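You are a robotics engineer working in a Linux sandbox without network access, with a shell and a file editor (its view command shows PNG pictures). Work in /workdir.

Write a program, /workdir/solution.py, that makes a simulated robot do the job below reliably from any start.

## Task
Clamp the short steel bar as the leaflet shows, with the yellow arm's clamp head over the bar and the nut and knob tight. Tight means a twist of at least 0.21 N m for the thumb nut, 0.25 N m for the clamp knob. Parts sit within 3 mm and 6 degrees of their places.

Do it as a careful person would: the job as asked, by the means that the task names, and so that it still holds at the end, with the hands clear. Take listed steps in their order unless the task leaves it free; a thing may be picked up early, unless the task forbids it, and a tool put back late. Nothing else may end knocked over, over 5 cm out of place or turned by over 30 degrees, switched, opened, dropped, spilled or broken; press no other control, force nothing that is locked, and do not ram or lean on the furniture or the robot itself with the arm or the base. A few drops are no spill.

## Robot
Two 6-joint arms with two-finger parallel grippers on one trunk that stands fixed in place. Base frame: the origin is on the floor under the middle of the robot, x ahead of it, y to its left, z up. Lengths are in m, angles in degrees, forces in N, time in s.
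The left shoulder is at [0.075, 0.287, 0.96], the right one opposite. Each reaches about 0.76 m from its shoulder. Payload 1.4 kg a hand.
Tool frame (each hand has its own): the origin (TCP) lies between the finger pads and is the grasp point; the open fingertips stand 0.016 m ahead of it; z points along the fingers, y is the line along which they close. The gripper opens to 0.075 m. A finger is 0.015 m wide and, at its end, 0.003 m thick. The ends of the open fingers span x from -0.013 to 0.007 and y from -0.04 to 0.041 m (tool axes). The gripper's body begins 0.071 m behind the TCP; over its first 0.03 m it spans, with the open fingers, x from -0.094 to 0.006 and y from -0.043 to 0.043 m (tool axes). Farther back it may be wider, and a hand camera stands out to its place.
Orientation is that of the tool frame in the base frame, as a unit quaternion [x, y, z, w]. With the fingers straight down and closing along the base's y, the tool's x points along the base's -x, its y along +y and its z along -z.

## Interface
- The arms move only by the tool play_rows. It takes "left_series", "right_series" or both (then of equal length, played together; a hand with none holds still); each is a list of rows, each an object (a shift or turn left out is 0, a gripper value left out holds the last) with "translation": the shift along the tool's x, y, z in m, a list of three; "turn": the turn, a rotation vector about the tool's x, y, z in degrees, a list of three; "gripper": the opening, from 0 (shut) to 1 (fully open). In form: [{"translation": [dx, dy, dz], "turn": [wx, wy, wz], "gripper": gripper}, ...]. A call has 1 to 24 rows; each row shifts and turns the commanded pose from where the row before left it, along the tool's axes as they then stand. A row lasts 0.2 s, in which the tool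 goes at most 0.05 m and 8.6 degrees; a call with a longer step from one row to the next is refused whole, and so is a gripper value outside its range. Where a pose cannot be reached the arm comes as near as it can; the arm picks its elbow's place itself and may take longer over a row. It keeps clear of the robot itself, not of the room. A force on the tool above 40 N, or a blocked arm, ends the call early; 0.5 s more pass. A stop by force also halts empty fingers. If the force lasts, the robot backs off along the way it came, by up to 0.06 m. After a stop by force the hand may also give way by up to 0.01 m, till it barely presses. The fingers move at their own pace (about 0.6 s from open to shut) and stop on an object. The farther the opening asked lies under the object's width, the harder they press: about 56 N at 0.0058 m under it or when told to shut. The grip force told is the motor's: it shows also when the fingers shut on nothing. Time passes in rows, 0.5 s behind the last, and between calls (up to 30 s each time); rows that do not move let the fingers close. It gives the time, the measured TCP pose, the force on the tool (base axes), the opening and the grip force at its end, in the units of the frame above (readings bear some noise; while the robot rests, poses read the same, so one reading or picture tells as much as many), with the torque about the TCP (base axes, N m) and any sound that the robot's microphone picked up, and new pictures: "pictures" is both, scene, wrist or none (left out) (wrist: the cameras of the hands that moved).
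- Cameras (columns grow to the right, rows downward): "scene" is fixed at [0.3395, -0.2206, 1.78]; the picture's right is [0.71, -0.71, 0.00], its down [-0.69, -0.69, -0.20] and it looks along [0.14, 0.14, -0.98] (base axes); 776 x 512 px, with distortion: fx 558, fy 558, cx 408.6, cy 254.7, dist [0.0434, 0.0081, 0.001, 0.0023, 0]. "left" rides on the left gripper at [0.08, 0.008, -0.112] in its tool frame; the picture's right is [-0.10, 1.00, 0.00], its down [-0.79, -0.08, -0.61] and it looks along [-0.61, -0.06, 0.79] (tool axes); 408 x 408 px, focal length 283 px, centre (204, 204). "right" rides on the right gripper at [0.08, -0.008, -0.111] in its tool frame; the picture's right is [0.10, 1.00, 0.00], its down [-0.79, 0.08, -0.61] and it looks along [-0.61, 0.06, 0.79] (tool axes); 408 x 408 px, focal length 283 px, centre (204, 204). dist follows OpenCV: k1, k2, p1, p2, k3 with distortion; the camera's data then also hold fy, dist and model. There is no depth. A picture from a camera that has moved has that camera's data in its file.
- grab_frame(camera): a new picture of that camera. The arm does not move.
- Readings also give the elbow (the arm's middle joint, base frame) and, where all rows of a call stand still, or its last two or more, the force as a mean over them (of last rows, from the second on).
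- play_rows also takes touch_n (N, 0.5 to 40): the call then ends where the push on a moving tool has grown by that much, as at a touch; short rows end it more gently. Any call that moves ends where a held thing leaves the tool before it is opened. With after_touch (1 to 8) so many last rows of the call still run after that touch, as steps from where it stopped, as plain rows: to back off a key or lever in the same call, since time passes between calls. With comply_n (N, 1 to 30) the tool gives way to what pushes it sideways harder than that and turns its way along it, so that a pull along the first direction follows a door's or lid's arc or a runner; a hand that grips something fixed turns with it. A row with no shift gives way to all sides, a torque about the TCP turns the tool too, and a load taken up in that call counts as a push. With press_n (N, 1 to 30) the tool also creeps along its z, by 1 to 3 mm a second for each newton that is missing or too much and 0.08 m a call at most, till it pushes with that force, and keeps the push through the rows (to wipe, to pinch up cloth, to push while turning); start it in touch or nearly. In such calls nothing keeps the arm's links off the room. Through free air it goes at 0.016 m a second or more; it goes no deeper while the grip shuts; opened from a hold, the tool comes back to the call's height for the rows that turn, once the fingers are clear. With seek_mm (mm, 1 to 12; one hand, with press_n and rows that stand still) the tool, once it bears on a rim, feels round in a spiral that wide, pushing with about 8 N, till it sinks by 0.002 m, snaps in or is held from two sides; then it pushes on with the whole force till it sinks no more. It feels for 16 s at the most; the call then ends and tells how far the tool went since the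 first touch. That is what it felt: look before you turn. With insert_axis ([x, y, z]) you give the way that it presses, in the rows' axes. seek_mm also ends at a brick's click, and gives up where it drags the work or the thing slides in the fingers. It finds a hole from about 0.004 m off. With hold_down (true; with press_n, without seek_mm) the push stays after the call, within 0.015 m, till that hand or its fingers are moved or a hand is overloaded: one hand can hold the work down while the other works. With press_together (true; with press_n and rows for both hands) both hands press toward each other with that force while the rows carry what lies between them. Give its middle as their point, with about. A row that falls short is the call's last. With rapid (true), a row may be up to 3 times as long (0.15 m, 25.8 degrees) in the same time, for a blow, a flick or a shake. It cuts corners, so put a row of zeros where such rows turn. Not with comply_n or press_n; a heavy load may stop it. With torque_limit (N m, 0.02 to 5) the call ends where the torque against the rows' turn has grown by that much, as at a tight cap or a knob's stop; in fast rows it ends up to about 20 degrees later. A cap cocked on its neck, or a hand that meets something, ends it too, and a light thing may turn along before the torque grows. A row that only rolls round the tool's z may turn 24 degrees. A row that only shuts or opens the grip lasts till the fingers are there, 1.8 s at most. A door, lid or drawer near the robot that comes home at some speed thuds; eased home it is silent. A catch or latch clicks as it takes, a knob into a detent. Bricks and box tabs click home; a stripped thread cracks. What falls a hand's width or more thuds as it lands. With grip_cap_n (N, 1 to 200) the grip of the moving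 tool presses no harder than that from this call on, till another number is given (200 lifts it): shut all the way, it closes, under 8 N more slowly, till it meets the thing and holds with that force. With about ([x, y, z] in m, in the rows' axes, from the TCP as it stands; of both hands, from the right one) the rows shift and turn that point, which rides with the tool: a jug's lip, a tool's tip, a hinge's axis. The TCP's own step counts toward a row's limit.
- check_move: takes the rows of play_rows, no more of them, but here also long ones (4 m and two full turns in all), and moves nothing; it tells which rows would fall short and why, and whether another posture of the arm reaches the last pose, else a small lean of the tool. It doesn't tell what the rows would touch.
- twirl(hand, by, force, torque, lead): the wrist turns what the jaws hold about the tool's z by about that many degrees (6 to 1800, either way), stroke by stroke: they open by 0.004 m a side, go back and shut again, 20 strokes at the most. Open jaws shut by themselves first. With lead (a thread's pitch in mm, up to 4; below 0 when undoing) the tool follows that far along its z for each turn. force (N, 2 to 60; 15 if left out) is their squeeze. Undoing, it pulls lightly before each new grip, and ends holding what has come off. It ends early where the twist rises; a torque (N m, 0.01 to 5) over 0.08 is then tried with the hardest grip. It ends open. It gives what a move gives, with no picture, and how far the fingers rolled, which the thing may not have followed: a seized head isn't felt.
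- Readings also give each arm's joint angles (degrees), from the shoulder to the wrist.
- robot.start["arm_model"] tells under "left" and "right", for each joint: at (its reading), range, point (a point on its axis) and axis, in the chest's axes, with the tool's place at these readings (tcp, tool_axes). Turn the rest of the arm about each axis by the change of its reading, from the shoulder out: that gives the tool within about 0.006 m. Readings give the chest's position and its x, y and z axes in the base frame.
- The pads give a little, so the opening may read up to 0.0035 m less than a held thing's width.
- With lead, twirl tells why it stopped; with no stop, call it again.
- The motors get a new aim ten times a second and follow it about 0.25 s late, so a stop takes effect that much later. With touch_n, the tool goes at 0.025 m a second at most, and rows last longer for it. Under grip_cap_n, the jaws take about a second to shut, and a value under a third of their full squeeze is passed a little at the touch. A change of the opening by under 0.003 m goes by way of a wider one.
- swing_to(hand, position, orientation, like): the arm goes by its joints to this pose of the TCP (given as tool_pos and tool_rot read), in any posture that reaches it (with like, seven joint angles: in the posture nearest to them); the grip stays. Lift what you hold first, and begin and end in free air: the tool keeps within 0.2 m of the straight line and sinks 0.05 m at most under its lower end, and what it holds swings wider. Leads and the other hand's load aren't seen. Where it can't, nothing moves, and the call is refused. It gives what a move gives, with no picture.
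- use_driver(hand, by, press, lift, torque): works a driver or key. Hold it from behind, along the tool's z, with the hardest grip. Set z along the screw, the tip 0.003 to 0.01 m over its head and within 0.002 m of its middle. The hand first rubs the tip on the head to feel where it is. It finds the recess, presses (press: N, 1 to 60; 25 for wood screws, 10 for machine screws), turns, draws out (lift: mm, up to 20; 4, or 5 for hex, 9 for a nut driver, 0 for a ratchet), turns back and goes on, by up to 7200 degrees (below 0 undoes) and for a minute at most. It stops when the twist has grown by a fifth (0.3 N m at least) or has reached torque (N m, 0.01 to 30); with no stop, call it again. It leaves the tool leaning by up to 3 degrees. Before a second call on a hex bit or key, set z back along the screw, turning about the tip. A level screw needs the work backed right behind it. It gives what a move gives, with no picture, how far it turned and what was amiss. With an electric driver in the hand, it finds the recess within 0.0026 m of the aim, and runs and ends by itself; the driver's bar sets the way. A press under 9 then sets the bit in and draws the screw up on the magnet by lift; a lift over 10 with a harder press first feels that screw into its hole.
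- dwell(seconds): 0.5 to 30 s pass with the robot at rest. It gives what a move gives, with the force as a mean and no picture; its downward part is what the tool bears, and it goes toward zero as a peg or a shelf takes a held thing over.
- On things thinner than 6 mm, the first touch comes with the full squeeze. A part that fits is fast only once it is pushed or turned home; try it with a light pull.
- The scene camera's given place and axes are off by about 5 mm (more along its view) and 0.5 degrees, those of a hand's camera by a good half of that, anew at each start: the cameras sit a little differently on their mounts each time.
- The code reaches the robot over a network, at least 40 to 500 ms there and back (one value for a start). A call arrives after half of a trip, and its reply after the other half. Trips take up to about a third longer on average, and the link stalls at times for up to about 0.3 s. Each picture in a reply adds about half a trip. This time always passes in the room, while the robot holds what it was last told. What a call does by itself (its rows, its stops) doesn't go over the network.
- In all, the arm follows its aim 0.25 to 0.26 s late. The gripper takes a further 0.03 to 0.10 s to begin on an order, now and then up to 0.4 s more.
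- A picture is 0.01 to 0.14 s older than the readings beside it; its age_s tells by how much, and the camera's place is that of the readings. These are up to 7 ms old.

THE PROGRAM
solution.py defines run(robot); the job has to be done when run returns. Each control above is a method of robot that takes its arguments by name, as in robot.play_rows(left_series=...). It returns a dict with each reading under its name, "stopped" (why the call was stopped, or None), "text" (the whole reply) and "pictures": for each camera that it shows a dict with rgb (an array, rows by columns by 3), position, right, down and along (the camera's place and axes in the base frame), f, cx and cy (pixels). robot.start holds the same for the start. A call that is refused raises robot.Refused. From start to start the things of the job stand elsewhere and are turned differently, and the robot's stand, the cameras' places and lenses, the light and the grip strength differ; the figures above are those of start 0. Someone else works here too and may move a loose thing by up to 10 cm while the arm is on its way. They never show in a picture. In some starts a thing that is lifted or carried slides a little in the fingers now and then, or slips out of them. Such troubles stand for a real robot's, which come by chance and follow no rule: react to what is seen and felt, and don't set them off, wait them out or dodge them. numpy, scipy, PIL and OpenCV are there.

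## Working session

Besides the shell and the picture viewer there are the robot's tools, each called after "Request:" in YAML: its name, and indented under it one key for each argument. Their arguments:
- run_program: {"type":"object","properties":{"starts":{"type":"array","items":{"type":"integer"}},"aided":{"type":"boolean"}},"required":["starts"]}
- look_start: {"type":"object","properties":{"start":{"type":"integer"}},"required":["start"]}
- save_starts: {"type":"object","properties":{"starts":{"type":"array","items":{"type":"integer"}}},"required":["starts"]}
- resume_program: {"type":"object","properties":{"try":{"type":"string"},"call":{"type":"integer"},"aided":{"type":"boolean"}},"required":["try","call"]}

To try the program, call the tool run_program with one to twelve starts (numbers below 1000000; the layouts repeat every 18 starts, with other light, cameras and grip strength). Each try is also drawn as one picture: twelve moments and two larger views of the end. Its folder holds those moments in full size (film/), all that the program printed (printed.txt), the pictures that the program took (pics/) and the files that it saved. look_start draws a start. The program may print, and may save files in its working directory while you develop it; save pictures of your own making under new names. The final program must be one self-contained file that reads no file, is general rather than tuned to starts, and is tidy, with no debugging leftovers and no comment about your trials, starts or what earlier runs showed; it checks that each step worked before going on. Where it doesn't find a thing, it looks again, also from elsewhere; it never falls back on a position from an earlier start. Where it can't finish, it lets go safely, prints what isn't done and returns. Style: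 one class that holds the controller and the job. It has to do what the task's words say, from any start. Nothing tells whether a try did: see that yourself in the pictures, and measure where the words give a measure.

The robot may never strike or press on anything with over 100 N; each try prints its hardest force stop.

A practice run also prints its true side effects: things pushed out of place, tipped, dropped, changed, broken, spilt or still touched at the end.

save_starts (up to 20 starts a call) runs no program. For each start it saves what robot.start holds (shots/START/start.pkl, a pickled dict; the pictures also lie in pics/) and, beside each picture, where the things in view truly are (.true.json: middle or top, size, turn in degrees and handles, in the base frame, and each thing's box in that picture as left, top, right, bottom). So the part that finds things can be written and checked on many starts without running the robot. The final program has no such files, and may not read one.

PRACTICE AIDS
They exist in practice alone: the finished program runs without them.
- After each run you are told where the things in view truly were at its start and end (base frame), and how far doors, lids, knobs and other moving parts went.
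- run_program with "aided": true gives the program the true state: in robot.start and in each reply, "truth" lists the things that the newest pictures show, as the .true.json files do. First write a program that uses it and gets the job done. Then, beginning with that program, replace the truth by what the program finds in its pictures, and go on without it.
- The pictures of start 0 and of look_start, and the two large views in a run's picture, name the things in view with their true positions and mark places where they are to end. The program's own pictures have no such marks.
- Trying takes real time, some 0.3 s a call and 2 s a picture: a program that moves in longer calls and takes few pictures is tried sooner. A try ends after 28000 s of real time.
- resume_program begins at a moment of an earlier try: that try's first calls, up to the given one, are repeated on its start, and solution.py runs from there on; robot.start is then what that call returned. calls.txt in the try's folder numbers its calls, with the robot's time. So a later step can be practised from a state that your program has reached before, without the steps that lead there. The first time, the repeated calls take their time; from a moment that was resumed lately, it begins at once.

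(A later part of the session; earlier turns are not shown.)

```bash
cd /workdir && sed -n 1,380p src/e_job.py
```

```text
# ---------------------------------------------------------------- the controller and the job

BENCH_HEIGHT = 740
HOVER = 45
FIRST_STROKE = 80
# Where to try a close fit next: along the line of sight, which is the least certain, and across it.
HOPS = [(0, 0), (-1.4, 0), (1.4, 0), (0, 1), (0, -1), (-2.8, 0), (2.8, 0), (-1.4, -1), (1.4, 1), (-4.2, 0), (4.2, 0)]
TIGHT = 0.58  # N m as the wrist reads it, the friction of its own joints included
# What an arm's readings may be off by: joint zeros, sag, backlash, its base, its camera's mount, and the rest.
ARM_DOUBT = [[1.6] * 6, [0, 0.25, 0.25, 0.25, 0.15, 0], [0.06] + [0.04] * 5, [0.4] * 3 + [3] * 3,
             [0.25] * 3 + [2, 2, 3.2], [0.15] * 3 + [0.7] * 3]
BACKLASH = np.array([-0.14, -0.04, 0, -0.03, -0.07, -0.03])
EXACT = spread(0.02, 0.05)


class Trouble(Exception):
    """A step that did not work out."""


class Dropped(Trouble):
    """A part has left the fingers."""


class Stuck(Trouble):
    """A part that is still in the fingers does not go where it belongs."""


class BarClamp:
    def __init__(self, robot):
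        self.robot = robot
        self.fixture = shift(z=BENCH_HEIGHT)
        self.errors = np.zeros((13, 6))
        self.doubt = np.diag(np.ravel([[0.1, 0.1, 10, 60, 60, 15]] + 2 * ARM_DOUBT) ** 2 + 1e-8)
        self.hands = [self.new_hand("left", 1, 1), self.new_hand("right", -1, 7)]
        self.take(robot.start)
        self.frame = []
        self.carriage = None
        self.station = PARKED
        kinds = part_kinds()
        self.parts = [Record(name=name, kind=kinds[name], pose=None, last=None, seated=False, astray=False)
                      for name in ["vee block", *kinds]]

    def new_hand(self, name, side, row):
        start = self.robot.start
        points = 1000 * (np.array(start["arm_model"][name]["point"]) + start["chest position"])
        shoulder, tool = shift(*points[0, :2], points[1, 2]), self.told_tool(start, name)
        angles = angles_for(inv(shoulder) @ tool)
        return Record(name=name, side=side, row=row, shoulder=shoulder, angles=angles, aim=angles, lash=np.zeros(6),
                      mount=inv(tool) @ view_of(start["pictures"][name]).told, view=None, held=None, parked=False,
                      placed=False, shunned=[], push=np.zeros(6))

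    def part(self, name):
        return next(p for p in self.parts if p.name == name)

    def other(self, hand):
        return self.hands[hand is self.hands[0]]

    # ------------------------------------------------------------ where the hands truly are

    @staticmethod
    def told_tool(reply, name):
        return pose(Rotation.from_quat(reply[name + "_tool_rot"]).as_matrix(), 1000 * np.array(reply[name + "_tool_pos"]))

    def take(self, reply):
        """Takes in a reply; what was learnt of an arm's passing error fades as the arm moves."""
        self.reply = reply
        for hand in self.hands:
            picture = reply["pictures"].get(hand.name)
            hand.view = picture and view_of(picture)
            tool = hand.view.told @ inv(hand.mount) if picture else self.told_tool(reply, hand.name)
            angles = angles_for(inv(hand.shoulder) @ tool)
            moved, hand.angles = angles - hand.angles, angles
            hand.lash = np.clip(hand.lash + moved / 0.15, -1, 1)
            hand.opening = 1000 * reply[hand.name + "_width"]
            keep, passing = np.exp(-norm(moved) / 30 - 0.03 * (norm(moved) > 0.2)), 6 * (hand.row + 5) + np.arange(6)
            self.errors[hand.row + 5] *= keep
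            self.doubt[passing] *= keep
            self.doubt[:, passing] *= keep
            self.doubt[passing, passing] += (1 - keep ** 2) * np.square(ARM_DOUBT[5])
        return reply

    def base(self):
        return inv(twisted(self.fixture, self.errors[0]))

    def shoulder(self, hand):
        return self.base() @ twisted(hand.shoulder, self.errors[hand.row + 3])

    def misreading(self, hand, angles):
        zeros, sag, lash = self.errors[hand.row:hand.row + 3]
        return zeros + sag * leverage(frames(angles), 2 * Z) + (lash + BACKLASH) * hand.lash

    def tool(self, hand, angles=None):
        """The true pose of a hand's tool in the fixture's frame."""
        angles = hand.angles if angles is None else angles
        return twisted(self.shoulder(hand) @ frames(angles + self.misreading(hand, angles))[-1], self.errors[hand.row + 5])

    def mount(self, hand):
        return twisted(hand.mount, self.errors[hand.row + 4])

    def camera(self, hand):
        return self.tool(hand) @ self.mount(hand)

    def angles(self, hand, tool):
        """The readings at which the tool truly has this pose."""
        true = angles_for(inv(self.shoulder(hand)) @ twisted(tool, -self.errors[hand.row + 5]))
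        return np.clip(true - self.misreading(hand, true), *RANGES.T)

    def sensitivity(self, hand, where):
        """How a body's pose, as the hand's camera sees it, changes with each of the errors."""
        back, chain, H = inv(where), frames(hand.angles), np.zeros((13, 6, 6))
        shoulder, tool, camera = (-adjoint(back @ T) for T in (self.shoulder(hand), self.tool(hand), self.camera(hand)))
        joints = tool @ jacobian(chain)
        H[0] = adjoint(back)
        H[hand.row:hand.row + 6] = joints, joints * leverage(chain, 2 * Z), joints * hand.lash, shoulder, camera, tool
        return np.hstack(H)

    def learn(self, hand, found, where, leeway=EXACT):
        """A Kalman step from a fitted body that is known to stand at `where`, give or take `leeway`."""
        before, hand.placed = self.errors.copy(), True
        for _ in range(2):
            H = self.sensitivity(hand, where)
            gain = self.doubt @ H.T @ found.info @ inv(np.eye(6) + (H @ self.doubt @ H.T + leeway) @ found.info)
            miss = twist_between(inv(self.camera(hand)) @ where, found.pose) + H @ (self.errors - before).ravel()
            self.errors = before + (gain @ miss).reshape(before.shape)
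        self.doubt = self.doubt - gain @ H @ self.doubt
        self.doubt = (self.doubt + self.doubt.T) / 2

    # ------------------------------------------------------------ seeing

    def bodies(self, but=None):
        """All that stands on the bench, as (solids, pose) pairs."""
        every = [(self.frame, np.eye(4))] + [(p.kind.solids, p.pose) for p in self.parts if p.pose is not None]
        every += [(CARRIAGE, self.carriage)] if self.carriage is not None else []
        return [(solids, T) for solids, T in every if but is None or solids is not but[0] or T is not but[1]]

    def own_bodies(self, hand, load=True):
        """The hand and its load, in its camera's axes."""
        own = [(finger_solids(hand.opening, "hand", 0.8) + PALM, inv(self.mount(hand)))]
        return own + ([(hand.held.part.kind.solids, hand.held.seen)] if hand.held and load else [])

    def surroundings(self, hand, but=None, load=True):
        back, bodies = inv(self.camera(hand)), self.bodies(but) + [(TRUNK, self.base())]
        return [(solids, back @ T) for solids, T in bodies] + self.own_bodies(hand, load)

    def view(self, hand):
        if hand.view is None:
            self.take({**self.reply, "pictures": self.robot.grab_frame(camera=hand.name)["pictures"]})
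        return hand.view

    def masks(self, hand):
        view = self.view(hand)
        if not hasattr(view, "masks"):
            hidden = silhouette(view, self.own_bodies(hand), 3)
            view.masks = {name: mask & ~hidden for name, mask in colour_masks(view).items()} | {"any": ~hidden}
        return view.masks

    def sight(self, hand, solids, where, leeway, search=0, instead=None):
        """Fits a body that stands near `where` to the hand's picture."""
        view, H, camera = self.view(hand), self.sensitivity(hand, where), self.camera(hand)
        others = self.surroundings(hand, instead or (solids, where))
        return fit(view, solids, inv(camera) @ where, H @ self.doubt @ H.T + leeway, others, camera[2, :3], search)

    def sight_fingers(self, hand):
        """Learns how the camera sits on its mount from where the fingers show."""
        rows = 6 * (hand.row + 4) + np.arange(6)
        mount = self.mount(hand)
        H = -adjoint(mount) @ np.eye(self.errors.size)[rows]
        doubt = H @ self.doubt @ H.T + spread(0.2, 0.7)
        shield = [([box((-100, 14), (-90, 90), (-105, -52), "hand", 200)], inv(mount))]
        found = fit(self.view(hand), finger_solids(hand.opening, "finger"), inv(mount), doubt, shield,
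                    self.camera(hand)[2, :3], 3)
        if found and found.share > 0.15:
            gain = self.doubt @ H.T @ found.info @ inv(np.eye(6) + doubt @ found.info)
            self.errors += (gain @ twist_between(inv(mount), found.pose)).reshape(-1, 6)
            self.doubt = self.doubt - gain @ H @ self.doubt

    def sight_fixture(self, hand):
        """Puts the hand's place right by the fixture, if enough of that is in view."""
        where = np.eye(4)
        for search in (0, 5):
            view, H, camera = self.view(hand), self.sensitivity(hand, where), self.camera(hand)
            found = fit(view, self.frame, inv(camera), H @ self.doubt @ H.T + spread(0.1, 0.5),
                        self.surroundings(hand)[1:], camera[2, :3], search)
            if found is None or found.edge.weight.sum() < 50:
                return False
            if found.share > (0.33 if search else 0.45) and found.matched > 30:
                self.learn(hand, found, where)
                return True
        return False

    def find_fixture(self):
        solids = FIXTURE + carriage_solids(PARKED)
        for hand in self.hands:
            self.sight_fingers(hand)
        turns = [(hand, None) for hand in self.hands] + [(hand, swing * hand.side) for swing in (-30, 5, -55, 35)
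                                                         for hand in self.hands]
        for hand, swing in turns:
            if swing is not None:
                self.travel(hand, self.tool(hand, np.array([swing, 5, 62, 93, 0, 0])), opening=75, least=280)
            view, camera = self.view(hand), self.camera(hand)
            score, guess = guess_fixture(view, self.masks(hand), camera)
            found = score > 12 and fit(view, solids, inv(camera) @ guess, spread(3, (10, 10, 14), shift(-60, 60, 70)),
                                       self.own_bodies(hand), camera[2, :3], 6)
            if found and found.share > 0.42 and found.matched > 120:
                where = camera @ found.pose
                self.fixture = self.fixture @ pose(Z * heading(where[:3, 0]), (*where[:2, 3], 0))
                self.frame = solids
                return self.learn(hand, found, np.eye(4))
        raise Trouble("the fixture was not found")

    def loosely(self, part, where):
        """Whether a part may lie askew, as one that has fallen among the plate's ribs and screws."""
        return part.astray and self.floor(carry(where, part.kind.middle)) > 0

    def leeway(self, part, where, turn, move):
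        """How far a part that lies on a level face may be off."""
        spin = 0.01 if part.kind.round and abs(where[2, 2]) > 0.9 else turn
        tilt, rise = (3, 1.5) if self.loosely(part, where) else (0.3, 0.3)
        return spread((tilt, tilt, spin), (move, move, rise), pose(where[:3, :3].T, part.kind.middle))

    def levelled(self, hand, part, where, found):
        """The pose `where`, slid and turned on its level to where a fit has found the part."""
        seen, middle = self.camera(hand) @ found.pose, part.kind.middle
        result = pose(Z * heading((seen @ inv(where))[:3, 0])) @ where
        result[:2, 3] += (carry(seen, middle) - carry(result, middle))[:2]
        return seen if self.loosely(part, where) else result

    def coverage(self, hand, part, seen):
        """Which pixels a part should fill, and the share of them that show its colour."""
        view, masks = self.view(hand), self.masks(hand)
        rows, columns = np.nonzero(silhouette(view, [(part.kind.coloured, seen)]))
        pick = slice(None, None, 1 + len(rows) // 300)
        rays = rays_through(view, np.c_[columns, rows][pick])
        clear = cast([(part.kind.solids, seen)], rays)[0] < cast(self.surroundings(hand, (part.kind.solids, part.pose)), rays)[0]
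        clear &= masks["any"][rows, columns][pick]
        return Record(rows=rows, columns=columns, clear=clear.mean() if len(rows) else 0,
                      share=masks[part.kind.colour][rows, columns][pick][clear].mean() if clear.any() else 0)

    def try_pose(self, hand, part, where, turn, move, search):
        """Fits a part near a pose; gives the fit if both its edges and its colour agree."""
        found = self.sight(hand, part.kind.solids, where, self.leeway(part, where, turn, move), search,
                           (part.kind.solids, part.pose))
        if found is None or found.share < 0.28 * part.kind.contrast or found.matched < 5:
            return None
        found.cover, found.where = self.coverage(hand, part, found.pose), self.levelled(hand, part, where, found)
        found.evidence = (found.merit - 0.15 * part.kind.contrast * found.edge.weight.sum()) * found.cover.share
        return found if part.name == "ram" or found.cover.share > 0.55 and found.cover.clear > 0.25 else None

    def accept(self, hand, part, found):
        self.learn(hand, found, found.where, self.leeway(part, found.where, 20, 20))
        part.pose = self.levelled(hand, part, found.where, found)

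    def track(self, hand, part, move=4, anew=False):
        """Looks whether a part is still where it was, and puts its place right; `anew` weighs other ways to lie too."""
        found = self.try_pose(hand, part, part.pose, 4, move, 3)
        rival = anew and self.spot(hand, part)
        if rival and (not found or rival.evidence > 1.15 * found.evidence):
            found = rival
        if found:
            self.accept(hand, part, found)
        return bool(found)

    @staticmethod
    def lose(part, where):
        part.pose, part.last = None, where[:3, 3] * (1, 1, 0)

    def floor(self, point):
        """The height of the level face under a point."""
        if self.part("end stop").seated and abs(point[0]) < 14 and -126 < point[1] < -62:
            return STOP_TOP
        return PLATE_TOP if -190 < point[0] < 90 and abs(point[1]) < 135 else 0

    def spot(self, hand, part):
        """Searches the hand's picture for a part, in its holder or by patches of its colour; gives the best fit."""
        view, masks, camera, kind = self.view(hand), self.masks(hand), self.camera(hand), part.kind
        holder = self.part("holder").pose
        if part.name in ("index pin", "ram") and holder is not None:
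            for x in (-30, 30):
                seat = holder @ shift(x, 0, 2 if part.name == "index pin" else 0)
                taken = any(p is not part and p.pose is not None and norm(p.pose[:2, 3] - seat[:2, 3]) < 10 for p in self.parts)
                found = not taken and self.try_pose(hand, part, seat, 0, 1.5, 0)
                if found:
                    return found
        if part.name in ("index pin", "ram") and not part.astray:
            return None
        known = self.surroundings(hand, (kind.solids, part.pose))
        seen = masks["any"] & ~silhouette(view, [([s for s in solids if s.colour in (kind.colour, "red", "yellow")], T)
                                                 for solids, T in known], 2)
        mask = masks[kind.colour] & seen
        if kind.colour == "steel":
            mask &= masks["bright"] | ~silhouette(view, known[:1], 4)
        mask = cv2.morphologyEx(mask.astype(np.uint8), cv2.MORPH_OPEN, np.ones((3, 3)))
        _, labels, stats, centres = cv2.connectedComponentsWithStats(mask)
        sides, guesses, fits = np.sort(kind.size), [], []
        for label in 1 + np.argsort(-stats[1:, 4])[:12]:
            for level in (0, PLATE_TOP, STOP_TOP) if part.astray else (0,):
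                point = on_level(view, camera, centres[label:label + 1], level + sides[0] / 2)[0]
                area = stats[label, 4] * (carry(inv(camera), point)[2] / view.f) ** 2
                if (0.3 * sides[0] * sides[1] < area < 2.2 * sides[1] * sides[2] and abs(point[0] + 50) < 510
                        and -260 < point[1] < 300 and self.floor(point) == level):
                    guesses += self.guesses(hand, part, labels == label, seen, point)
        for overlap, where in sorted(guesses, key=lambda g: -g[0])[:12 if part.astray else 3]:
            found = overlap > 0.4 and self.try_pose(hand, part, where, 12, 4, 0)
            if found and found.share / kind.contrast + found.cover.share + overlap > 1.7:
                fits.append(found)
        return max(fits, key=lambda f: f.evidence, default=None)

    def guesses(self, hand, part, patch, seen, point):
        """Ways that a part may lie near a point, each with how well it then covers a patch of the picture."""
        view, camera, kind = self.view(hand), self.camera(hand), part.kind
        centre, guesses = np.argwhere(patch).mean(0)[::-1], []
        rests = [shift(z=CRADLE)] * (part.name == "steel bar") + kind.rests
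        for where in restings(kind, rests if part.astray else rests[:1], np.r_[point[:2], self.floor(point)], 15):
            shape = silhouette(view, [(kind.coloured, inv(camera) @ where)]) & seen
            if shape.any():
                moments = cv2.moments(shape.view(np.uint8))
                ends = np.array([centre, (moments["m10"] / moments["m00"], moments["m01"] / moments["m00"])])
                where[:3, 3] += np.subtract(*on_level(view, camera, ends, point[2]))
                shape = silhouette(view, [(kind.coloured, inv(camera) @ where)]) & seen
                guesses.append(((shape & patch).sum() / (shape | patch).sum(), where))
        return guesses

    def scan(self, hand):
        """Looks over the whole picture: the fixture, loose parts that have been moved, and those still missing."""
        if not self.sight_fixture(hand) and not hand.placed:
            return
        for part in self.parts:
            if part.pose is not None and not part.seated:
                cover = self.coverage(hand, part, inv(self.camera(hand)) @ part.pose)
                if (cover.clear > 0.6 and len(cover.rows) > 150 and cover.share < 0.35 and part.name != "ram"
                        and not self.track(hand, part, 8)):
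                    self.lose(part, part.pose)
        held = [h.held.part for h in self.hands if h.held]
        for part in reversed(self.parts):
            found = part.pose is None and not any(part is p for p in held) and self.spot(hand, part)
            if found:
                self.accept(hand, part, found)

    def look_at(self, point, distance, hands=None, skip=0, scan=True):
        """Brings a camera to where it sees a point from above, clear of the fingers, and scans the picture."""
        ray = pose(Y * -18)[:3, 2]
        options = []
        for hand in hands or self.hands:
            swing = heading(point - self.shoulder(hand)[:3, 3])
            tools = np.array([pose(Z * (swing + turn), point) @ pose(Y * (180 - lean)) @ pose(at=-distance * ray - hand.mount[:3, 3])
                              for turn in range(-60, 61, 20) for lean in range(-20, 60, 10)])
            costs = self.costs(hand, tools, 75, point, margin=25) + 0.5 * hand.parked
            options += [(cost, hand, tool) for cost, tool in zip(costs, tools) if cost < np.inf]
        if options:
            _, hand, tool = sorted(options, key=lambda o: o[0])[min(skip, len(options) - 1)]
            self.travel(hand, tool, opening=75)
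            self.scan(hand) if scan else self.sight_fixture(hand)

    def search(self, part):
        """Looks round the bench till a part is found, first where it was seen last."""
        places = [np.array([x, y, 0]) for y in (0, -110, 120) for x in (-310, 200, -60)]
        if part.last is not None:
            places = [part.last] + sorted(places, key=lambda p: norm(p - part.last))
        for distance, skip in ((300, 0), (340, 3), (250, 8)):
            for place in places:
                if part.pose is not None:
                    return
                self.look_at(place, distance, skip=skip)
            part.astray |= part.pose is None
        if part.pose is None:
            raise Trouble(f"the {part.name} was not found")

    # ------------------------------------------------------------ planning

    def obstacles(self, hand, but=None):
        other = self.other(hand)
        return [(BENCH, np.eye(4))] + self.bodies(but) + [(TRUNK, self.base())] + [(HAND, self.tool(other))] * other.parked

    def gaps(self, hand, tools, opening, but=None, load=None):
        """For each tool pose, how much room the hand and its load have."""
        balls = hand_balls(opening)
        if load is not None:
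            balls = np.vstack([balls, np.c_[load, np.zeros(len(load))]])
        points = carry(tools, balls[:, :3])
        gaps = room(points, self.obstacles(hand, but)) - balls[:, 3]
```

```bash
cd /workdir && sed -n 381,740p src/e_job.py
```

```text
        if but is not None:
            gaps = np.minimum(gaps, np.where(balls[:, 3] > 20, room(points, [but]) - balls[:, 3], 60))
        behind = (145 + 0.5 * points[..., 2] - points[..., 1]) * 0.9 - balls[:, 3]
        behind = np.where((points[..., 2] < 300) & (np.abs(points[..., 0] + 120) < 360), behind, 60)
        return gaps.min(1), behind.min(1)

    def costs(self, hand, tools, opening, target, but=None, rises=(0,), margin=0):
        """How awkward each tool pose is for work on a target; infinite where it is out of reach or has no room."""
        costs = 4 * (1 + tools[:, 2, 2]) + 3 * tools[:, 2, 1] ** 2
        for rise in rises:
            angles = angles_for(inv(self.shoulder(hand)) @ shift(z=rise) @ tools) - self.errors[hand.row]
            slack = np.minimum(angles - RANGES[:, 0] - (0, 0, 14, 0, 0, 0), RANGES[:, 1] - angles)
            strain = (np.exp(-np.maximum(slack, 0) / (5, 5, 16, 4, 10, 10)) * (2, 2, 4, 1, 2, 1.5)).sum(1)
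            costs += np.where(slack.min(1) > 0, (strain + 0.3 * (angles[:, 5] / 90) ** 2) / len(rises), np.inf)
            able = np.flatnonzero(costs < np.inf)
            if len(able):
                gaps, behind = self.gaps(hand, shift(z=rise) @ tools[able], opening, but)
                costs[able] += np.where(gaps > margin / 2 - 0.5, np.exp(-(gaps - margin) / 2.5) * 1.5, np.inf)
                costs[able] += np.maximum(15 + margin - behind, 0) / 10
                body = off_body(hand.shoulder @ frames(angles[able])[-1])
                costs[able] += np.where(body > 2, 6 * np.exp(-body / 7), np.inf)
                sight = np.linspace(target, carry(shift(z=rise) @ tools[able], hand.mount[None, :3, 3])[:, 0], 8)
                costs[able] += 4 * (room(sight, [(TRUNK, self.base())]).min(0) < 12)
        for shunned in hand.shunned:
            apart = (tools - shunned)[:, :3] / (0.5, 0.5, 0.5, 40)
            costs += 6 * np.exp(-(apart ** 2).sum((1, 2)))
        return costs

    def grasps(self, hand, part, where, slack, rises=(0, HOVER)):
        """The cost of each way of holding a part that lies at `where`, for each of the part's turns."""
        kind, tools = part.kind, where @ part.kind.tools
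        widths, costs = np.array([[g.width] for g in kind.grips]), np.full(tools.shape[:2], np.inf)
        for width in np.unique(widths):
            level = (widths == width) & (tools[..., 2, 2] < -0.2) & (np.abs(tools[..., 2, 1]) < 0.3)
            costs[level] = self.costs(hand, tools[level], min(width + slack, 75), carry(where, kind.middle),
                                      (kind.solids, part.pose), rises)
        return costs

    @staticmethod
    def swept(costs, sweep):
        """The mean of costs over a clockwise stroke from each turn on."""
        return np.mean([np.roll(costs, k, 1) for k in range(1 + sweep // 10)], 0)

    def fits_at(self, part, where, margin):
        """Whether a part would lie clear of all else there."""
        others = self.bodies((part.kind.solids, part.pose))
        return room(carry(shift(z=margin + 1) @ where, part.kind.corners), others).min() > margin

    def plan(self, part, goal, sweep, slack):
        """The next move of a part: straight to its goal, or to a place where a better grip can be taken; or None."""
        kind = part.kind
        here = np.array([self.grasps(hand, part, part.pose, slack) for hand in self.hands])
        there = 1.5 * np.array([self.swept(self.grasps(hand, part, goal, 10), sweep) for hand in self.hands])
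        onward, toll = there.min(2), 25 if kind.colour in ("steel", "cherry") and not part.astray else 3
        if here.min() < np.inf and (here.min(2) + onward).min() > onward.min() + toll + 2:
            perches = self.perches(part, toll)
            for _ in range(3):
                for perch in perches:
                    perch.later = (perch.taking.min(2) + onward).min()
                onward = np.min([onward] + [perch.leaving.min(0) + perch.later for perch in perches], 0)
        costs = here.min(2) + onward
        best = np.unravel_index(costs.argmin(), costs.shape)
        if costs[best] == np.inf:
            return None
        move = Record(cost=costs[best], hand=self.hands[best[0]], grip=kind.grips[best[1]], slack=slack,
                      turn=kind.turns[here[best].argmin()], direct=there[best].min() <= onward[best])
        if move.direct:
            move.target = move.rest = goal @ kind.turns[there[best].argmin()]
        else:
            perch = min(perches, key=lambda p: p.leaving.min(0)[best] + p.later)
            like = perch.likes[perch.leaving[:, best[0], best[1]].argmin(), best[1]]
            move.rest = perch.where @ kind.turns[perch.taking[best[0], like].argmin()]
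            tilted = move.rest @ kind.grips[like].tool @ inv(move.grip.tool)
            move.target = shift(z=np.subtract(*(carry(T, kind.corners)[:, 2].min() for T in (move.rest, tilted)))) @ tilted
        return move

    def perches(self, part, toll):
        """Free places to set a part down on its way, with what it costs to take it there and to leave it there.

        It may be let go a little askew, by a hand that leans like one of its neighbouring grips."""
        kind, perches = part.kind, []
        index, skews = np.arange(len(kind.grips)), np.arange(-3, 4)[:, None]
        likes = index - index % len(LEANS) + (index + skews) % len(LEANS)
        for x, y in STAGING:
            for where in restings(kind, kind.rests if part.astray else kind.rests[:1], np.array([x, y, self.floor((x, y))]), 30):
                if self.fits_at(part, where, 12):
                    taking = np.array([self.grasps(hand, part, where, 22) for hand in self.hands])
                    height = np.ptp(carry(where, kind.corners)[:, 2]) / kind.size.min()
                    leaving = 0.5 * taking.min(2)[:, likes].swapaxes(0, 1) + (0.2 * height * skews ** 2)[..., None]
                    perches.append(Record(where=where, taking=taking, likes=likes, leaving=leaving + toll + 0.3 * height ** 2))
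        return perches

    # ------------------------------------------------------------ moving

    def play(self, hand, path, opening=None, picture=False, **options):
        """Sends the arm's aim through a list of joint angles, one to a row."""
        poses = frames([hand.aim, *path])[-1]
        rows = [row for A, B in zip(poses, poses[1:]) for row in rows_between(A, B)] + [{}] * picture
        if opening is not None:
            rows[0]["gripper"] = float(np.clip(opening / 75, 0, 1))
        hand.aim, hand.parked = path[-1], False
        for i in range(0, len(rows), 24):
            self.take(self.robot.play_rows(**{hand.name + "_series": rows[i:i + 24]}, **options,
                                           pictures="wrist" if picture and i + 24 >= len(rows) else "none"))
            if self.reply["stopped"] or "out of reach" in self.reply["text"]:
                self.anchor(hand)
                self.check_grip(hand)
                return False
        return True

    def check_grip(self, hand, seen=True):
        held = hand.held
        if held and (not seen or abs(hand.opening - held.grip.width + 1.5) > 4):
            self.lose(held.part, self.load(hand))
            hand.held, held.part.astray = None, True
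            self.jaws(hand, 75)
            raise Dropped(f"the {held.part.name} slipped out of the fingers")

    def anchor(self, hand):
        """Sets the arm's aim to where the arm is, after a call that has left the aim unknown."""
        T = hand.shoulder @ frames(hand.angles)[-1]
        hand.aim = hand.angles
        with suppress(self.robot.Refused):
            self.take(self.robot.swing_to(hand=hand.name, position=(T[:3, 3] / 1000).tolist(),
                                          orientation=Rotation.from_matrix(T[:3, :3]).as_quat().tolist()))

    def lead(self, hand, angles, force=0 * Z, torque=0 * Z):
        """The aim at which the soft arm, in this posture, carries its load and pushes with a force and a torque."""
        weight, back = hand.held.part.kind.weight if hand.held else 0, self.shoulder(hand)[:3, :3].T
        return angles + SOFTNESS * leverage(frames(angles), back @ (force + weight * Z), back @ torque)

    def glide(self, hand, stops, pace, force=0 * Z, **options):
        """Moves through joint angles at so many mm a row at the most, easing in and out."""
        path = [hand.angles]
        for stop in stops:
            path += list(np.linspace(path[-1], stop, 2 + int(np.abs(stop - path[-1]).max() / 3))[1:])
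        poses = frames(path)[-1]
        steps = np.array([twist_between(A, B) for A, B in zip(poses, poses[1:])])
        way = np.r_[0, np.cumsum(np.maximum(norm(steps[:, 3:], axis=1) / pace, norm(steps[:, :3], axis=1) / 7.5) + 1e-9)]
        count = int(way[-1] + 2) if way[-1] > 1 else 1
        speeds = np.minimum(1, np.minimum(np.arange(count) + 1, count - np.arange(count)) / 2)
        marks = np.r_[0, np.cumsum(speeds) / speeds.sum() * way[-1]]
        path = np.array([np.interp(marks, way, joint) for joint in np.array(path).T]).T
        drag, aims = np.zeros(6), []
        for before, angles in zip(path, path[1:]):
            drag = np.clip(drag + 3 * (angles - before) * FRICTION, -0.85 * FRICTION, 0.85 * FRICTION)
            aims.append(self.lead(hand, angles, force) + drag)
        hand.push = np.zeros(6)
        return self.play(hand, aims, **options)

    def line(self, hand, start, end):
        """Joint angles along a straight way of the tool."""
        twist = twist_between(start, end)
        count = 1 + int(max(norm(twist[3:]) / 20, norm(twist[:3]) / 5))
        return [self.angles(hand, twisted(start, twist * (i + 1) / count)) for i in range(count)]

    def slide(self, hand, tool, pace=12, **options):
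        return self.glide(hand, self.line(hand, self.tool(hand), tool), pace, **options)

    def travel(self, hand, tool, opening=None, least=0, parking=False):
        """Takes a hand up, over all that is in the way, and down to a pose; the other hand makes way first."""
        other = self.other(hand)
        if not other.parked and not parking:
            self.park(other)
        start, width = self.tool(hand), max(hand.opening, opening or 0)
        load = carry(self.mount(hand) @ hand.held.seen, hand.held.part.kind.corners) if hand.held else None
        ways = []
        for height in range(least, 381, 20):
            first, second = (shift(z=max(0, height - T[2, 3])) @ T for T in (start, tool))
            up, down = self.line(hand, start, first), self.line(hand, tool, second)
            across = np.linspace(up[-1], down[-1], 2 + int(np.abs(up[-1] - down[-1]).max() / 3))
            gaps = self.gaps(hand, np.array([self.tool(hand, angles) for angles in across]), width, load=load)
            gap = np.min([*gaps, off_body(hand.shoulder @ frames(across)[-1])])
            ways.append((min(gap, 22), -height, up + down[::-1] + [self.angles(hand, tool)]))
            if gap >= 22:
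                break
        return self.glide(hand, max(ways, key=lambda w: w[:2])[2], 30 if hand.held else 42, opening=opening,
                          picture=not parking)

    def park(self, hand):
        rest = self.tool(hand, np.array([25 * hand.side, -5, 85, 93, 0, 0]))
        self.travel(hand, rest, least=0 if self.frame else 280, parking=True)
        hand.parked = True

    def coax(self, hand, tool, force=0 * Z, **options):
        """One step toward a pose: a faint tremor, and more push for each joint that has stayed stuck."""
        before, target = hand.angles, self.angles(hand, tool)
        miss = target - before
        aim = self.lead(hand, target, force) + np.clip(0.5 * miss, -0.6 * FRICTION, 0.6 * FRICTION) + hand.push
        went = self.play(hand, [aim + 0.4 * FRICTION, aim - 0.3 * FRICTION, aim], **options)
        left = target - hand.angles
        stuck = np.abs(left - miss) < 0.3 * np.abs(miss)
        hand.push = np.clip(hand.push + 0.35 * left + stuck * 0.3 * FRICTION * np.tanh(left / 0.3),
                            -2 * FRICTION, 2 * FRICTION)
        return went

    def settle(self, hand, tool, level=0.7, upright=1.5, tries=8):
        """Coaxes the sticky joints to a pose, to within so many mm on the level and upright."""
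        for attempt in range(tries + 1):
            now = self.tool(hand)
            off = now[:3, 3] - tool[:3, 3]
            if norm(off[:2]) < level and abs(off[2]) < upright and norm(twist_between(now, tool)[:3]) < 1.2:
                return True
            if attempt == tries or not self.coax(hand, tool):
                return False

    def jaws(self, hand, opening, squeeze=200):
        self.take(self.robot.play_rows(**{hand.name + "_series": [{"gripper": float(np.clip(opening / 75, 0, 1))}]},
                                       pictures="none", grip_cap_n=squeeze))

    # ------------------------------------------------------------ picking

    def sight_load(self, hand):
        """Finds how the held part lies in the fingers."""
        self.check_grip(hand)
        held, view = hand.held, self.view(hand)
        pads, others = inv(self.mount(hand) @ held.taken) @ pose(at=PAD), self.surroundings(hand, load=False)
        same, slid = (fit(view, held.part.kind.solids, held.taken, spread(turn, move, pads), others,
                          self.camera(hand)[2, :3], search)
                      for turn, move, search in (((0.5, 0.8, 0.5), 0.8, 0), ((1, 7, 1), (4, 0.5, 4), 5)))
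        if same and slid and slid.merit > 1.25 * same.merit + 3 and slid.share > same.share:
            held.seen = held.taken = slid.pose
        elif same:
            held.seen = same.pose

    def approach(self, hand, part, hold, opening):
        """Brings the tool by sight to a pose in a loose part's frame; False if the part has moved or the way is barred."""
        planned = part.pose @ hold
        hand.shunned.append(planned)
        self.travel(hand, shift(z=HOVER) @ planned, opening)
        self.scan(hand)
        for height in (HOVER, 14, 0):
            if height < HOVER:
                self.slide(hand, shift(z=height + 3) @ part.pose @ hold)
                self.settle(hand, shift(z=height) @ part.pose @ hold, 2.5 if height else 1.2, 3 if height else 1.5)
                self.sight_fixture(hand)
            if (part.pose is not None and not self.track(hand, part, *((6, part.astray) if height == HOVER else (2,)))
                    and self.coverage(hand, part, inv(self.camera(hand)) @ part.pose).clear > 0.4):
                self.lose(part, part.pose)
            blocked = height < HOVER and part.pose is not None and (self.tool(hand) - part.pose @ hold)[2, 3] > height + 8
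            if blocked or part.pose is None or norm(twist_between(part.pose @ hold, planned) / np.repeat((15, 20), 3)) > 1:
                self.slide(hand, shift(z=HOVER - height) @ self.tool(hand))
                return False
        self.settle(hand, part.pose @ hold, 1.5, 1.5, tries=4)
        return True

    def pick(self, part, move):
        """Takes a part up as planned; False if that does not work out."""
        hand, pads = move.hand, pose(at=PAD)
        if not self.approach(hand, part, move.turn @ move.grip.tool, min(move.grip.width + move.slack, 75)):
            return False
        self.jaws(hand, 0)
        home = part.pose @ move.turn
        miss = twist_between(self.tool(hand) @ pads, home @ move.grip.tool @ pads) * (0, 1, 0, 1, 0, 1)
        taken = inv(self.mount(hand)) @ twisted(pads, miss) @ inv(move.grip.tool @ pads)
        hand.held, part.pose = Record(part=part, grip=move.grip, home=home, taken=taken, seen=taken), None
        return self.lift(hand)

    def lift(self, hand):
        """Raises the held part; lets go of it if something holds it down."""
        angles, start = hand.angles, self.tool(hand)
        self.slide(hand, shift(z=HOVER) @ start, picture=True)
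        self.sight_load(hand)
        if (self.tool(hand) - start)[2, 3] > HOVER / 3:
            return True
        self.play(hand, [angles] * 2)
        self.release(hand)
        return False

    def rake_plan(self, part):
        """The hand, its pose behind the part and the way that suit best for drawing a part out of a bad place."""
        kind, own = part.kind, (part.kind.solids, part.pose)
        corners, middle = carry(part.pose, kind.corners), carry(part.pose, kind.middle)
        shapes = lattice(range(-30, 31, 6), range(11, 66, 3), range(-105, 106, 15))
        slants = np.array([pose(Z * yaw) @ pose(Y * (180 - lean)) @ pose(Z * roll) @ shift(z=-15) for yaw, lean, roll in shapes])
        options = []
        for angle in range(0, 360, 10):
            back = pose(Z * angle)[:3, 0]
            spot = middle + back * (((corners - middle) @ back).max() + 10)
            tools = pose(Z * angle, (*spot[:2], corners[:, 2].max() + 3)) @ slants
            ways = list(takewhile(lambda way: self.fits_at(part, shift(*way) @ part.pose, 0.5), -np.outer((0, 30, 65), back)))
            for hand in self.hands if len(ways) > 1 else []:
                costs = np.zeros(len(tools))
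                for way in ways:
                    able = costs < np.inf
                    costs[able] = np.maximum(costs[able], self.costs(hand, shift(*way) @ tools[able], 0, middle, own, (-5, 18, HOVER), 4))
                    if way.any() and costs.min() < np.inf:
                        later = min(self.grasps(taker, part, shift(*way) @ part.pose, 22).min() for taker in self.hands)
                        total = costs + np.abs(shapes[:, 0]) / 15 + min(later, 50)
                        options.append(Record(cost=total.min(), hand=hand, way=way, tool=tools[total.argmin()]))
        if min((o.cost for o in options), default=np.inf) == np.inf:
            raise Trouble(f"no hand can take the {part.name} to its place")
        return min(options, key=lambda o: o.cost)

    def rake(self, part):
        """Hooks the shut fingers over a part's far edge and draws it along the bench."""
        plan = self.rake_plan(part)
        hand = plan.hand
        if self.approach(hand, part, inv(part.pose) @ plan.tool, 0):
            hooked = shift(z=-9) @ self.tool(hand)
            self.slide(hand, hooked, 2, force=-1.5 * Z)
            self.slide(hand, shift(*plan.way) @ hooked, 5, force=-1 * Z)
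            self.slide(hand, shift(z=HOVER) @ self.tool(hand))
            self.lose(part, shift(*plan.way) @ part.pose)
            part.astray = True

    # ------------------------------------------------------------ placing

    def load(self, hand):
        """Where the held part is."""
        return self.camera(hand) @ hand.held.seen

    def holding(self, hand, where):
        """The tool's pose that has the held part at `where`."""
        return where @ inv(self.mount(hand) @ hand.held.seen)

    def observe(self, hand):
        self.sight_fixture(hand)
        self.sight_load(hand)

    def poise(self, hand, where, level=0.6):
        """Brings the held part to a pose in free air near by, by sight."""
        off = (where - self.load(hand))[:3, 3]
        if norm(off) > 3:
            self.slide(hand, self.holding(hand, shift(z=1.5) @ where), 6)
        self.settle(hand, self.holding(hand, where), 1.5, 2)
        self.observe(hand)
        self.settle(hand, self.holding(hand, where), level, 1.5)

    def bring(self, hand, where):
        self.travel(hand, self.holding(hand, where))
        self.observe(hand)

    def height(self, hand, goal):
        return (self.load(hand) - goal)[2, 3]

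    def scrub(self, hand, goal, depth, steps, press):
        """Presses the held part down lightly and urges it this way and that; True once it has sunk to a depth."""
        for step in range(steps):
            off = (self.load(hand) - goal)[:3, 3]
            if off[2] < depth:
                return True
            aside = pose(Z * 137.5 * step)[:3, 0] * 0.3 * step
            way = (aside - off) * (1, 1, 0)
            self.coax(hand, self.holding(hand, shift(*aside[:2], off[2] - 1) @ goal),
                      (0.5 + 0.15 * step) * way / max(norm(way), 1) - (press + 0.2 * step) * Z)
        return self.height(hand, goal) < depth

    def hops(self, hand, goal):
        """The goal, and poses beside it where it may truly lie."""
        sight = pose(Z * heading((goal - self.camera(hand))[:3, 3]))
        return [shift(*carry(sight, (*hop, 0))) @ goal for hop in HOPS]

    def sink(self, hand, goal, mouth):
        """Lowers the held part into a close fit that begins so far above its goal; gives the goal as it was felt."""
        for hop, aim in enumerate(self.hops(hand, goal)):
            if hop:
                self.slide(hand, shift(z=5) @ self.tool(hand), 4)
                self.poise(hand, shift(z=mouth + 3) @ aim)
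            self.slide(hand, self.holding(hand, shift(z=mouth - 5) @ aim), 2, force=-0.5 * Z)
```

```bash
cd /workdir && sed -n 741,1086p src/e_job.py
```

```text
            if self.scrub(hand, aim, mouth - 2.4, 6, 2):
                self.bear(hand, shift(*(self.load(hand) - goal)[:2, 3], max(mouth - 7, 0)) @ goal)
                if self.height(hand, goal) < mouth - 2.2:
                    return shift(*(self.load(hand) - goal)[:2, 3]) @ goal
        raise Stuck(f"the {hand.held.part.name} does not go in")

    def bear(self, hand, goal):
        """Takes the held part the last of the way down."""
        self.slide(hand, self.holding(hand, shift(z=-2) @ goal), 3, force=-0.5 * Z)
        for push in (1, 2, 3, 4):
            if self.height(hand, goal) > 1:
                self.coax(hand, self.holding(hand, goal), -push * Z)
        self.observe(hand)

    def set_down(self, hand, goal):
        self.bring(hand, shift(z=22) @ goal)
        self.poise(hand, shift(z=4) @ goal, 1)
        self.bear(hand, goal)

    def insert(self, hand, goal, mouths, short=0):
        """Takes the held part through the mouths of its fits to its goal, or to so many mm short of it."""
        self.bring(hand, shift(z=mouths[0] + 22) @ goal)
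        self.poise(hand, shift(z=mouths[0] + 3) @ goal)
        for mouth in mouths:
            goal = self.sink(hand, goal, mouth)
        for _ in range(3):
            if self.height(hand, goal) < short + 2.3:
                return
            self.bear(hand, goal)
        raise Stuck(f"the {hand.held.part.name} does not go home")

    def lay_bar(self, hand, goal):
        """Brings the bar down beside the end stop, then along to it, and into the vees."""
        self.bring(hand, shift(0, 6, 30) @ goal)
        self.poise(hand, shift(0, 6, 4) @ goal, 1)
        self.poise(hand, shift(z=3) @ goal)
        self.bear(hand, goal)

    def put_back(self, hand):
        """Sets the held part down where it was taken from."""
        held = hand.held
        if not self.lift(hand):
            return
        if held.part.name in ("index pin", "ram") and held.home[2, 2] > 0.9 and not held.part.astray:
            with suppress(Stuck):
                self.insert(hand, held.home, [32 - held.home[2, 3]])
        else:
            self.set_down(hand, held.home)
        self.release(hand)

    def sits(self, hand, part, goal):
        """Whether the hand's picture shows a part at its goal."""
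        middle, part.pose = pose(at=part.kind.middle), goal
        found = self.sight(hand, part.kind.solids, goal, spread(3, 2, middle), 3)
        if found is None or found.share < 0.28 * part.kind.contrast:
            return False
        off = twist_between(goal @ middle, self.camera(hand) @ found.pose @ middle)
        return norm(off[:3]) < 4 and norm(off[3:]) < 2.6 and self.coverage(hand, part, found.pose).share > 0.5

    def confirm(self, hand, part, goal):
        """Looks whether a part that has been let go lies at its goal; if that doesn't show, again from elsewhere."""
        for distance in (200, 240):
            if self.sits(hand, part, goal):
                return True
            part.pose = None
            self.look_at(carry(goal, part.kind.middle), distance, [hand], skip=(distance - 200) // 8, scan=False)
        return self.sits(hand, part, goal)

    def release(self, hand):
        """Eases the arm, opens the fingers and lifts them clear."""
        held, hand.held = hand.held, None
        held.part.pose = self.camera(hand) @ held.seen
        self.let_go(hand, held.grip.width + 18)

    def let_go(self, hand, opening):
        self.play(hand, [hand.angles])
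        self.jaws(hand, opening)
        self.slide(hand, shift(z=HOVER) @ self.tool(hand), picture=True)
        self.sight_fixture(hand)

    def reach(self, hand, tool, opening):
        """Brings the open fingers down round a thing that is fast on the fixture."""
        self.travel(hand, shift(z=HOVER) @ tool, opening)
        self.sight_fixture(hand)
        self.slide(hand, shift(z=30) @ tool)
        self.settle(hand, shift(z=28) @ tool, 2.5, 3)
        self.sight_fixture(hand)
        if not self.settle(hand, shift(z=28) @ tool, 4, 6):
            raise Trouble("a hand does not get to where it has to work")
        self.slide(hand, shift(z=2) @ tool, picture=True)

    def gauge(self, hand, solids, where, axis):
        """The pose of a thing that can only have moved along one axis; as it was, if the thing is not made out."""
        self.sight_fixture(hand)
        leeway = spread((0.3, 0.3, 0.01), 0.4 + 1.6 * axis)
        found = self.sight(hand, solids, where, leeway, 3)
        if not found or found.share < 0.25:
            return where
        self.learn(hand, found, where, leeway)
        return pose(at=axis * (self.camera(hand) @ found.pose - where)[:3, 3]) @ where

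    # ------------------------------------------------------------ screwing

    def swung(self, hand, tool):
        """How far the hand has turned clockwise from a pose."""
        return wrapped(-heading((self.tool(hand) @ inv(tool))[:3, 0]) - 90) + 90

    def swing(self, hand, axis, tool, angle, **options):
        """Turns the hand about the upright axis of a pose, till it stands so many degrees clockwise from `tool`."""
        now = self.swung(hand, tool)
        angles = np.linspace(now, angle, 2 + int(abs(angle - now) / 10))[1:]
        return self.glide(hand, [self.angles(hand, about(axis, a) @ tool) for a in angles], 30, **options)

    def start_thread(self, hand, goal):
        """Sets the held nut or knob on the top of its thread and turns it till a light pull no longer lifts it."""
        self.bring(hand, shift(z=30) @ goal)
        for aim in self.hops(hand, goal):
            self.poise(hand, shift(z=4) @ aim)
            self.scrub(hand, aim, 0.5, 7, 1.5)
            tool = self.holding(hand, shift(z=self.height(hand, aim)) @ aim)
            self.swing(hand, aim, tool, FIRST_STROKE, force=-1.5 * Z)
            before = hand.angles
            self.slide(hand, shift(z=8) @ self.tool(hand), 3, force=1.5 * Z, picture=True)
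            self.observe(hand)
            if self.height(hand, goal) < 3.5:
                return self.play(hand, [before] * 2)
            self.swing(hand, aim, shift(z=8) @ tool, 0)
        raise Stuck(f"the {hand.held.part.name} does not take on its thread")

    def stroke_plan(self, part, sweeps, care):
        """The hand, its grip and the angle that suit best for turning a part on its thread.

        `care` weighs the torque that the friction of the arm's own joints takes up."""
        options = []
        for hand in self.hands:
            angles = angles_for(inv(self.shoulder(hand)) @ part.pose @ part.kind.tools)
            drag = np.abs(angles - np.roll(angles, 1, 1)) @ (FRICTION / SOFTNESS) / 10
            work = self.grasps(hand, part, part.pose, 20, (0, -8)) + care * drag
            coming = self.grasps(hand, part, part.pose, 20, (HOVER,))
            for sweep in sweeps:
                costs = self.swept(work, sweep) + 0.3 * coming + 300 / sweep + hand.parked
                best = np.unravel_index(costs.argmin(), costs.shape)
                options.append(Record(cost=costs[best], hand=hand, sweep=sweep, tool=part.kind.tools[best],
                                      opening=part.kind.grips[best[0]].width + 20))
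        stroke = min(options, key=lambda o: o.cost)
        if stroke.cost == np.inf:
            raise Trouble(f"no hand can turn the {part.name}")
        return stroke

    def run_down(self, part, stroke, seat):
        """One light stroke; True if the part has met its seat."""
        self.jaws(stroke.hand, 0, squeeze=15)
        free = self.swing(stroke.hand, part.pose, part.pose @ stroke.tool, stroke.sweep, force=-0.5 * Z, torque_limit=0.2)
        return not free and part.pose[2, 3] < seat + 2.5

    def cinch(self, part, stroke, seat):
        """One hard stroke, twisting more and more; True once the wrist has twice felt the full torque on the seat."""
        hand, felt = stroke.hand, 0
        self.jaws(hand, 0)
        tool = self.tool(hand)
        for torque in np.minimum(np.arange(0.5, 3, 0.1), 1.15):
            angle = self.swung(hand, tool)
            aim = self.lead(hand, self.angles(hand, about(part.pose, angle) @ tool), torque=-torque * Z)
            if angle > stroke.sweep or not self.play(hand, [aim] * 3):
                break
            arm = self.fixture[:3, :3] @ (self.tool(hand) - part.pose)[:3, 3] / 1000
            twist = self.reply[hand.name + "_moment"][2] + np.cross(arm, self.reply[hand.name + "_wrist_force"])[2]
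            felt = felt + 1 if twist > TIGHT else 0
            if felt == 2 or twist > 1.5 * TIGHT:
                return part.pose[2, 3] < seat + 2.5
        return False

    def turn_till(self, done, part, stroke, seat, most):
        """Takes a fresh grip for stroke after stroke, of so many degrees in all, till one of them does it."""
        hand = stroke.hand
        self.reach(hand, part.pose @ stroke.tool, stroke.opening)
        for _ in range(most // stroke.sweep):
            part.pose = self.gauge(hand, part.kind.solids, part.pose, Z)
            self.settle(hand, part.pose @ stroke.tool, 2, 1.5, 3)
            if done(part, stroke, seat):
                return self.let_go(hand, stroke.opening)
            self.play(hand, [hand.angles])
            self.jaws(hand, stroke.opening)
            self.swing(hand, part.pose, part.pose @ stroke.tool, 0, picture=True)
        raise Trouble(f"the {part.name} does not get tight")

    # ------------------------------------------------------------ the job

    def move_part(self, part, move, put, drop):
        """Makes one planned move; True if the part then sits at its goal."""
        hand = move.hand
        if not self.pick(part, move):
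            return False
        try:
            (put if move.direct else self.set_down)(hand, move.target)
            self.release(hand)
        except Stuck:
            self.put_back(hand)
            return False
        except Dropped:
            if not move.direct or norm((part.last - move.target[:3, 3])[:2]) > 8:
                raise
        if move.direct and self.confirm(hand, part, shift(z=-drop) @ move.target):
            return True
        part.pose, part.astray = move.rest, True
        if move.direct or not self.track(hand, part):
            self.lose(part, move.rest)
        return False

    def install(self, part, goal, put, drop=0, sweep=0):
        """Fetches a part and puts it at its goal, or lets it drop the last bit.

        Begins again where the part is lost, dropped or badly seated."""
        goal = shift(z=drop) @ goal
        for hand in self.hands:
            hand.shunned = []
        for _ in range(12):
            self.search(part)
            move = self.plan(part, goal, sweep, 22) or self.plan(part, goal, sweep, 15)
            if move is None:
                self.rake(part)
                continue
            try:
                part.seated = self.move_part(part, move, put, drop)
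            except Dropped:
                self.scan(move.hand)
            if part.seated:
                return
        raise Trouble(f"the {part.name} is not in its place")

    def fit_in(self, part, goal, mouths, drop=0):
        self.install(part, goal, partial(self.insert, mouths=np.array(mouths) - drop, short=drop), drop)

    def screw_on(self, part, top, seat):
        """Starts a part on its thread, runs it down to its seat and tightens it."""
        self.install(part, top, self.start_thread, sweep=FIRST_STROKE)
        self.turn_till(self.run_down, part, self.stroke_plan(part, (40, 60, 90, 120, 150, 160), 0.5), seat, 4000)
        self.turn_till(self.cinch, part, self.stroke_plan(part, (30,), 15), seat, 800)

    def drag_arm(self, hand, tool):
        """Moves the gripped arm along the bridge to its station, with as much force as its friction asks for."""
        push = 4 * np.sign(-self.carriage[0, 3])
        for _ in range(20):
            way, before = -self.carriage[0, 3], self.tool(hand)
            if abs(way) < 0.4:
                return
            if abs(way) > 25:
                self.slide(hand, shift(-3 * np.sign(way)) @ tool, 8, force=push * X)
            else:
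                self.coax(hand, shift(np.clip(way, -5, 5)) @ before, push * X)
            self.carriage = shift((self.tool(hand) - before)[0, 3]) @ self.carriage
            self.carriage = self.gauge(hand, CARRIAGE, self.carriage, X)
            left = -self.carriage[0, 3]
            if left * way < 0:
                push *= -0.7
            elif abs(way - left) < 0.4 * min(abs(way), 5):
                push = np.clip(push + np.sign(left) * (0.5 + 0.15 * min(abs(left), 5)), -15, 15)

    def slide_arm(self):
        """Takes the yellow arm by its beam and slides it between the white marks."""
        tools = np.array([grip(HANDLE, closing, lean, 23).tool for closing in (0, 180) for lean in LEANS])
        for _ in range(4):
            self.frame, costs = FIXTURE, 0
            for x in (0, self.station / 2, self.station):
                self.carriage = shift(x)
                costs += np.array([self.costs(hand, shift(x) @ tools, 45, HANDLE + x * X, rises=(0, HOVER))
                                   for hand in self.hands])
            side, best = np.unravel_index(costs.argmin(), costs.shape)
            hand = self.hands[side]
            self.reach(hand, self.carriage @ tools[best], 45)
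            self.carriage = self.gauge(hand, CARRIAGE, self.carriage, X)
            self.settle(hand, self.carriage @ tools[best], 1.5, 2)
            self.jaws(hand, 0)
            self.drag_arm(hand, tools[best])
            self.let_go(hand, 45)
            self.station, self.carriage = self.gauge(hand, CARRIAGE, self.carriage, X)[0, 3], None
            self.frame = FIXTURE + carriage_solids(self.station)
            if abs(self.station) < 1:
                return
        raise Trouble("the clamp arm is not between its marks")

    def survey(self):
        """Finds the fixture, and lets each hand learn its own place by it."""
        self.find_fixture()
        for hand in self.hands:
            if hand.view is not None:
                self.scan(hand)
        for hand in reversed(self.hands):
            for skip in (0, 4, 8):
                self.look_at(np.array([-50 - 90 * hand.side, 0, 30]), 340, [hand], skip)
                if hand.placed:
                    break

    def gather(self):
        """Finds the small parts, and draws out those that no hand can grip, while the fixture is still bare."""
        for part in map(self.part, ("thumb nut", "clamp knob")):
            with suppress(Trouble):
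                for _ in range(4):
                    self.search(part)
                    if min(self.grasps(hand, part, part.pose, 15).min() for hand in self.hands) < np.inf:
                        break
                    self.rake(part)

    def steps(self):
        """The leaflet's steps in their order, each with what it is to bring about."""
        far, near, stop, nut, bar, pin, ram, knob, _ = self.parts
        return [("fixture found", self.survey),
                ("parts within reach", self.gather),
                ("far vee block in its pocket", lambda: self.fit_in(far, shift(0, 38, PLATE_TOP), [4.5])),
                ("near vee block in its pocket", lambda: self.fit_in(near, shift(0, -38, PLATE_TOP), [4.5])),
                ("end stop on its stud and dowel", lambda: self.fit_in(stop, shift(0, -94, PLATE_TOP), [35, 14])),
                ("thumb nut tight", lambda: self.screw_on(nut, shift(0, STUD, 45.4), 38.3)),
                ("bar in the vees at the stop", lambda: self.install(bar, shift(0, -1.5, 30.4), self.lay_bar)),
                ("clamp arm between its marks", self.slide_arm),
                ("index pin in", lambda: self.fit_in(pin, shift(self.station, PIN_HOLE, 86.2), [30, 17.8])),
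                ("ram in the clamp head", lambda: self.fit_in(ram, shift(self.station, 0, 55.4), [61.4], drop=7)),
                ("clamp knob tight", lambda: self.screw_on(knob, shift(self.station, 0, 113.6), 106.3))]

    def stand_clear(self):
        """Sets down what a hand still holds, lets go and takes both hands out of the way."""
        for hand in sorted(self.hands, key=lambda h: h.parked):
            with suppress(Trouble, self.robot.Refused):
                if hand.held:
                    self.put_back(hand)
            with suppress(Trouble, self.robot.Refused):
                if not hand.parked:
                    hand.held = None
                    self.let_go(hand, min(hand.opening + 15, 75))
                    self.park(hand)

    def work(self):
        steps = self.steps()
        try:
            while steps:
                steps[0][1]()
                steps.pop(0)
        except (Trouble, self.robot.Refused) as trouble:
            print(f"Stopped: {trouble}. Not done: {'; '.join(name for name, _ in steps)}.")
        else:
            print("The bar is clamped.")
        finally:
            self.stand_clear()


def run(robot):
    BarClamp(robot).work()
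```

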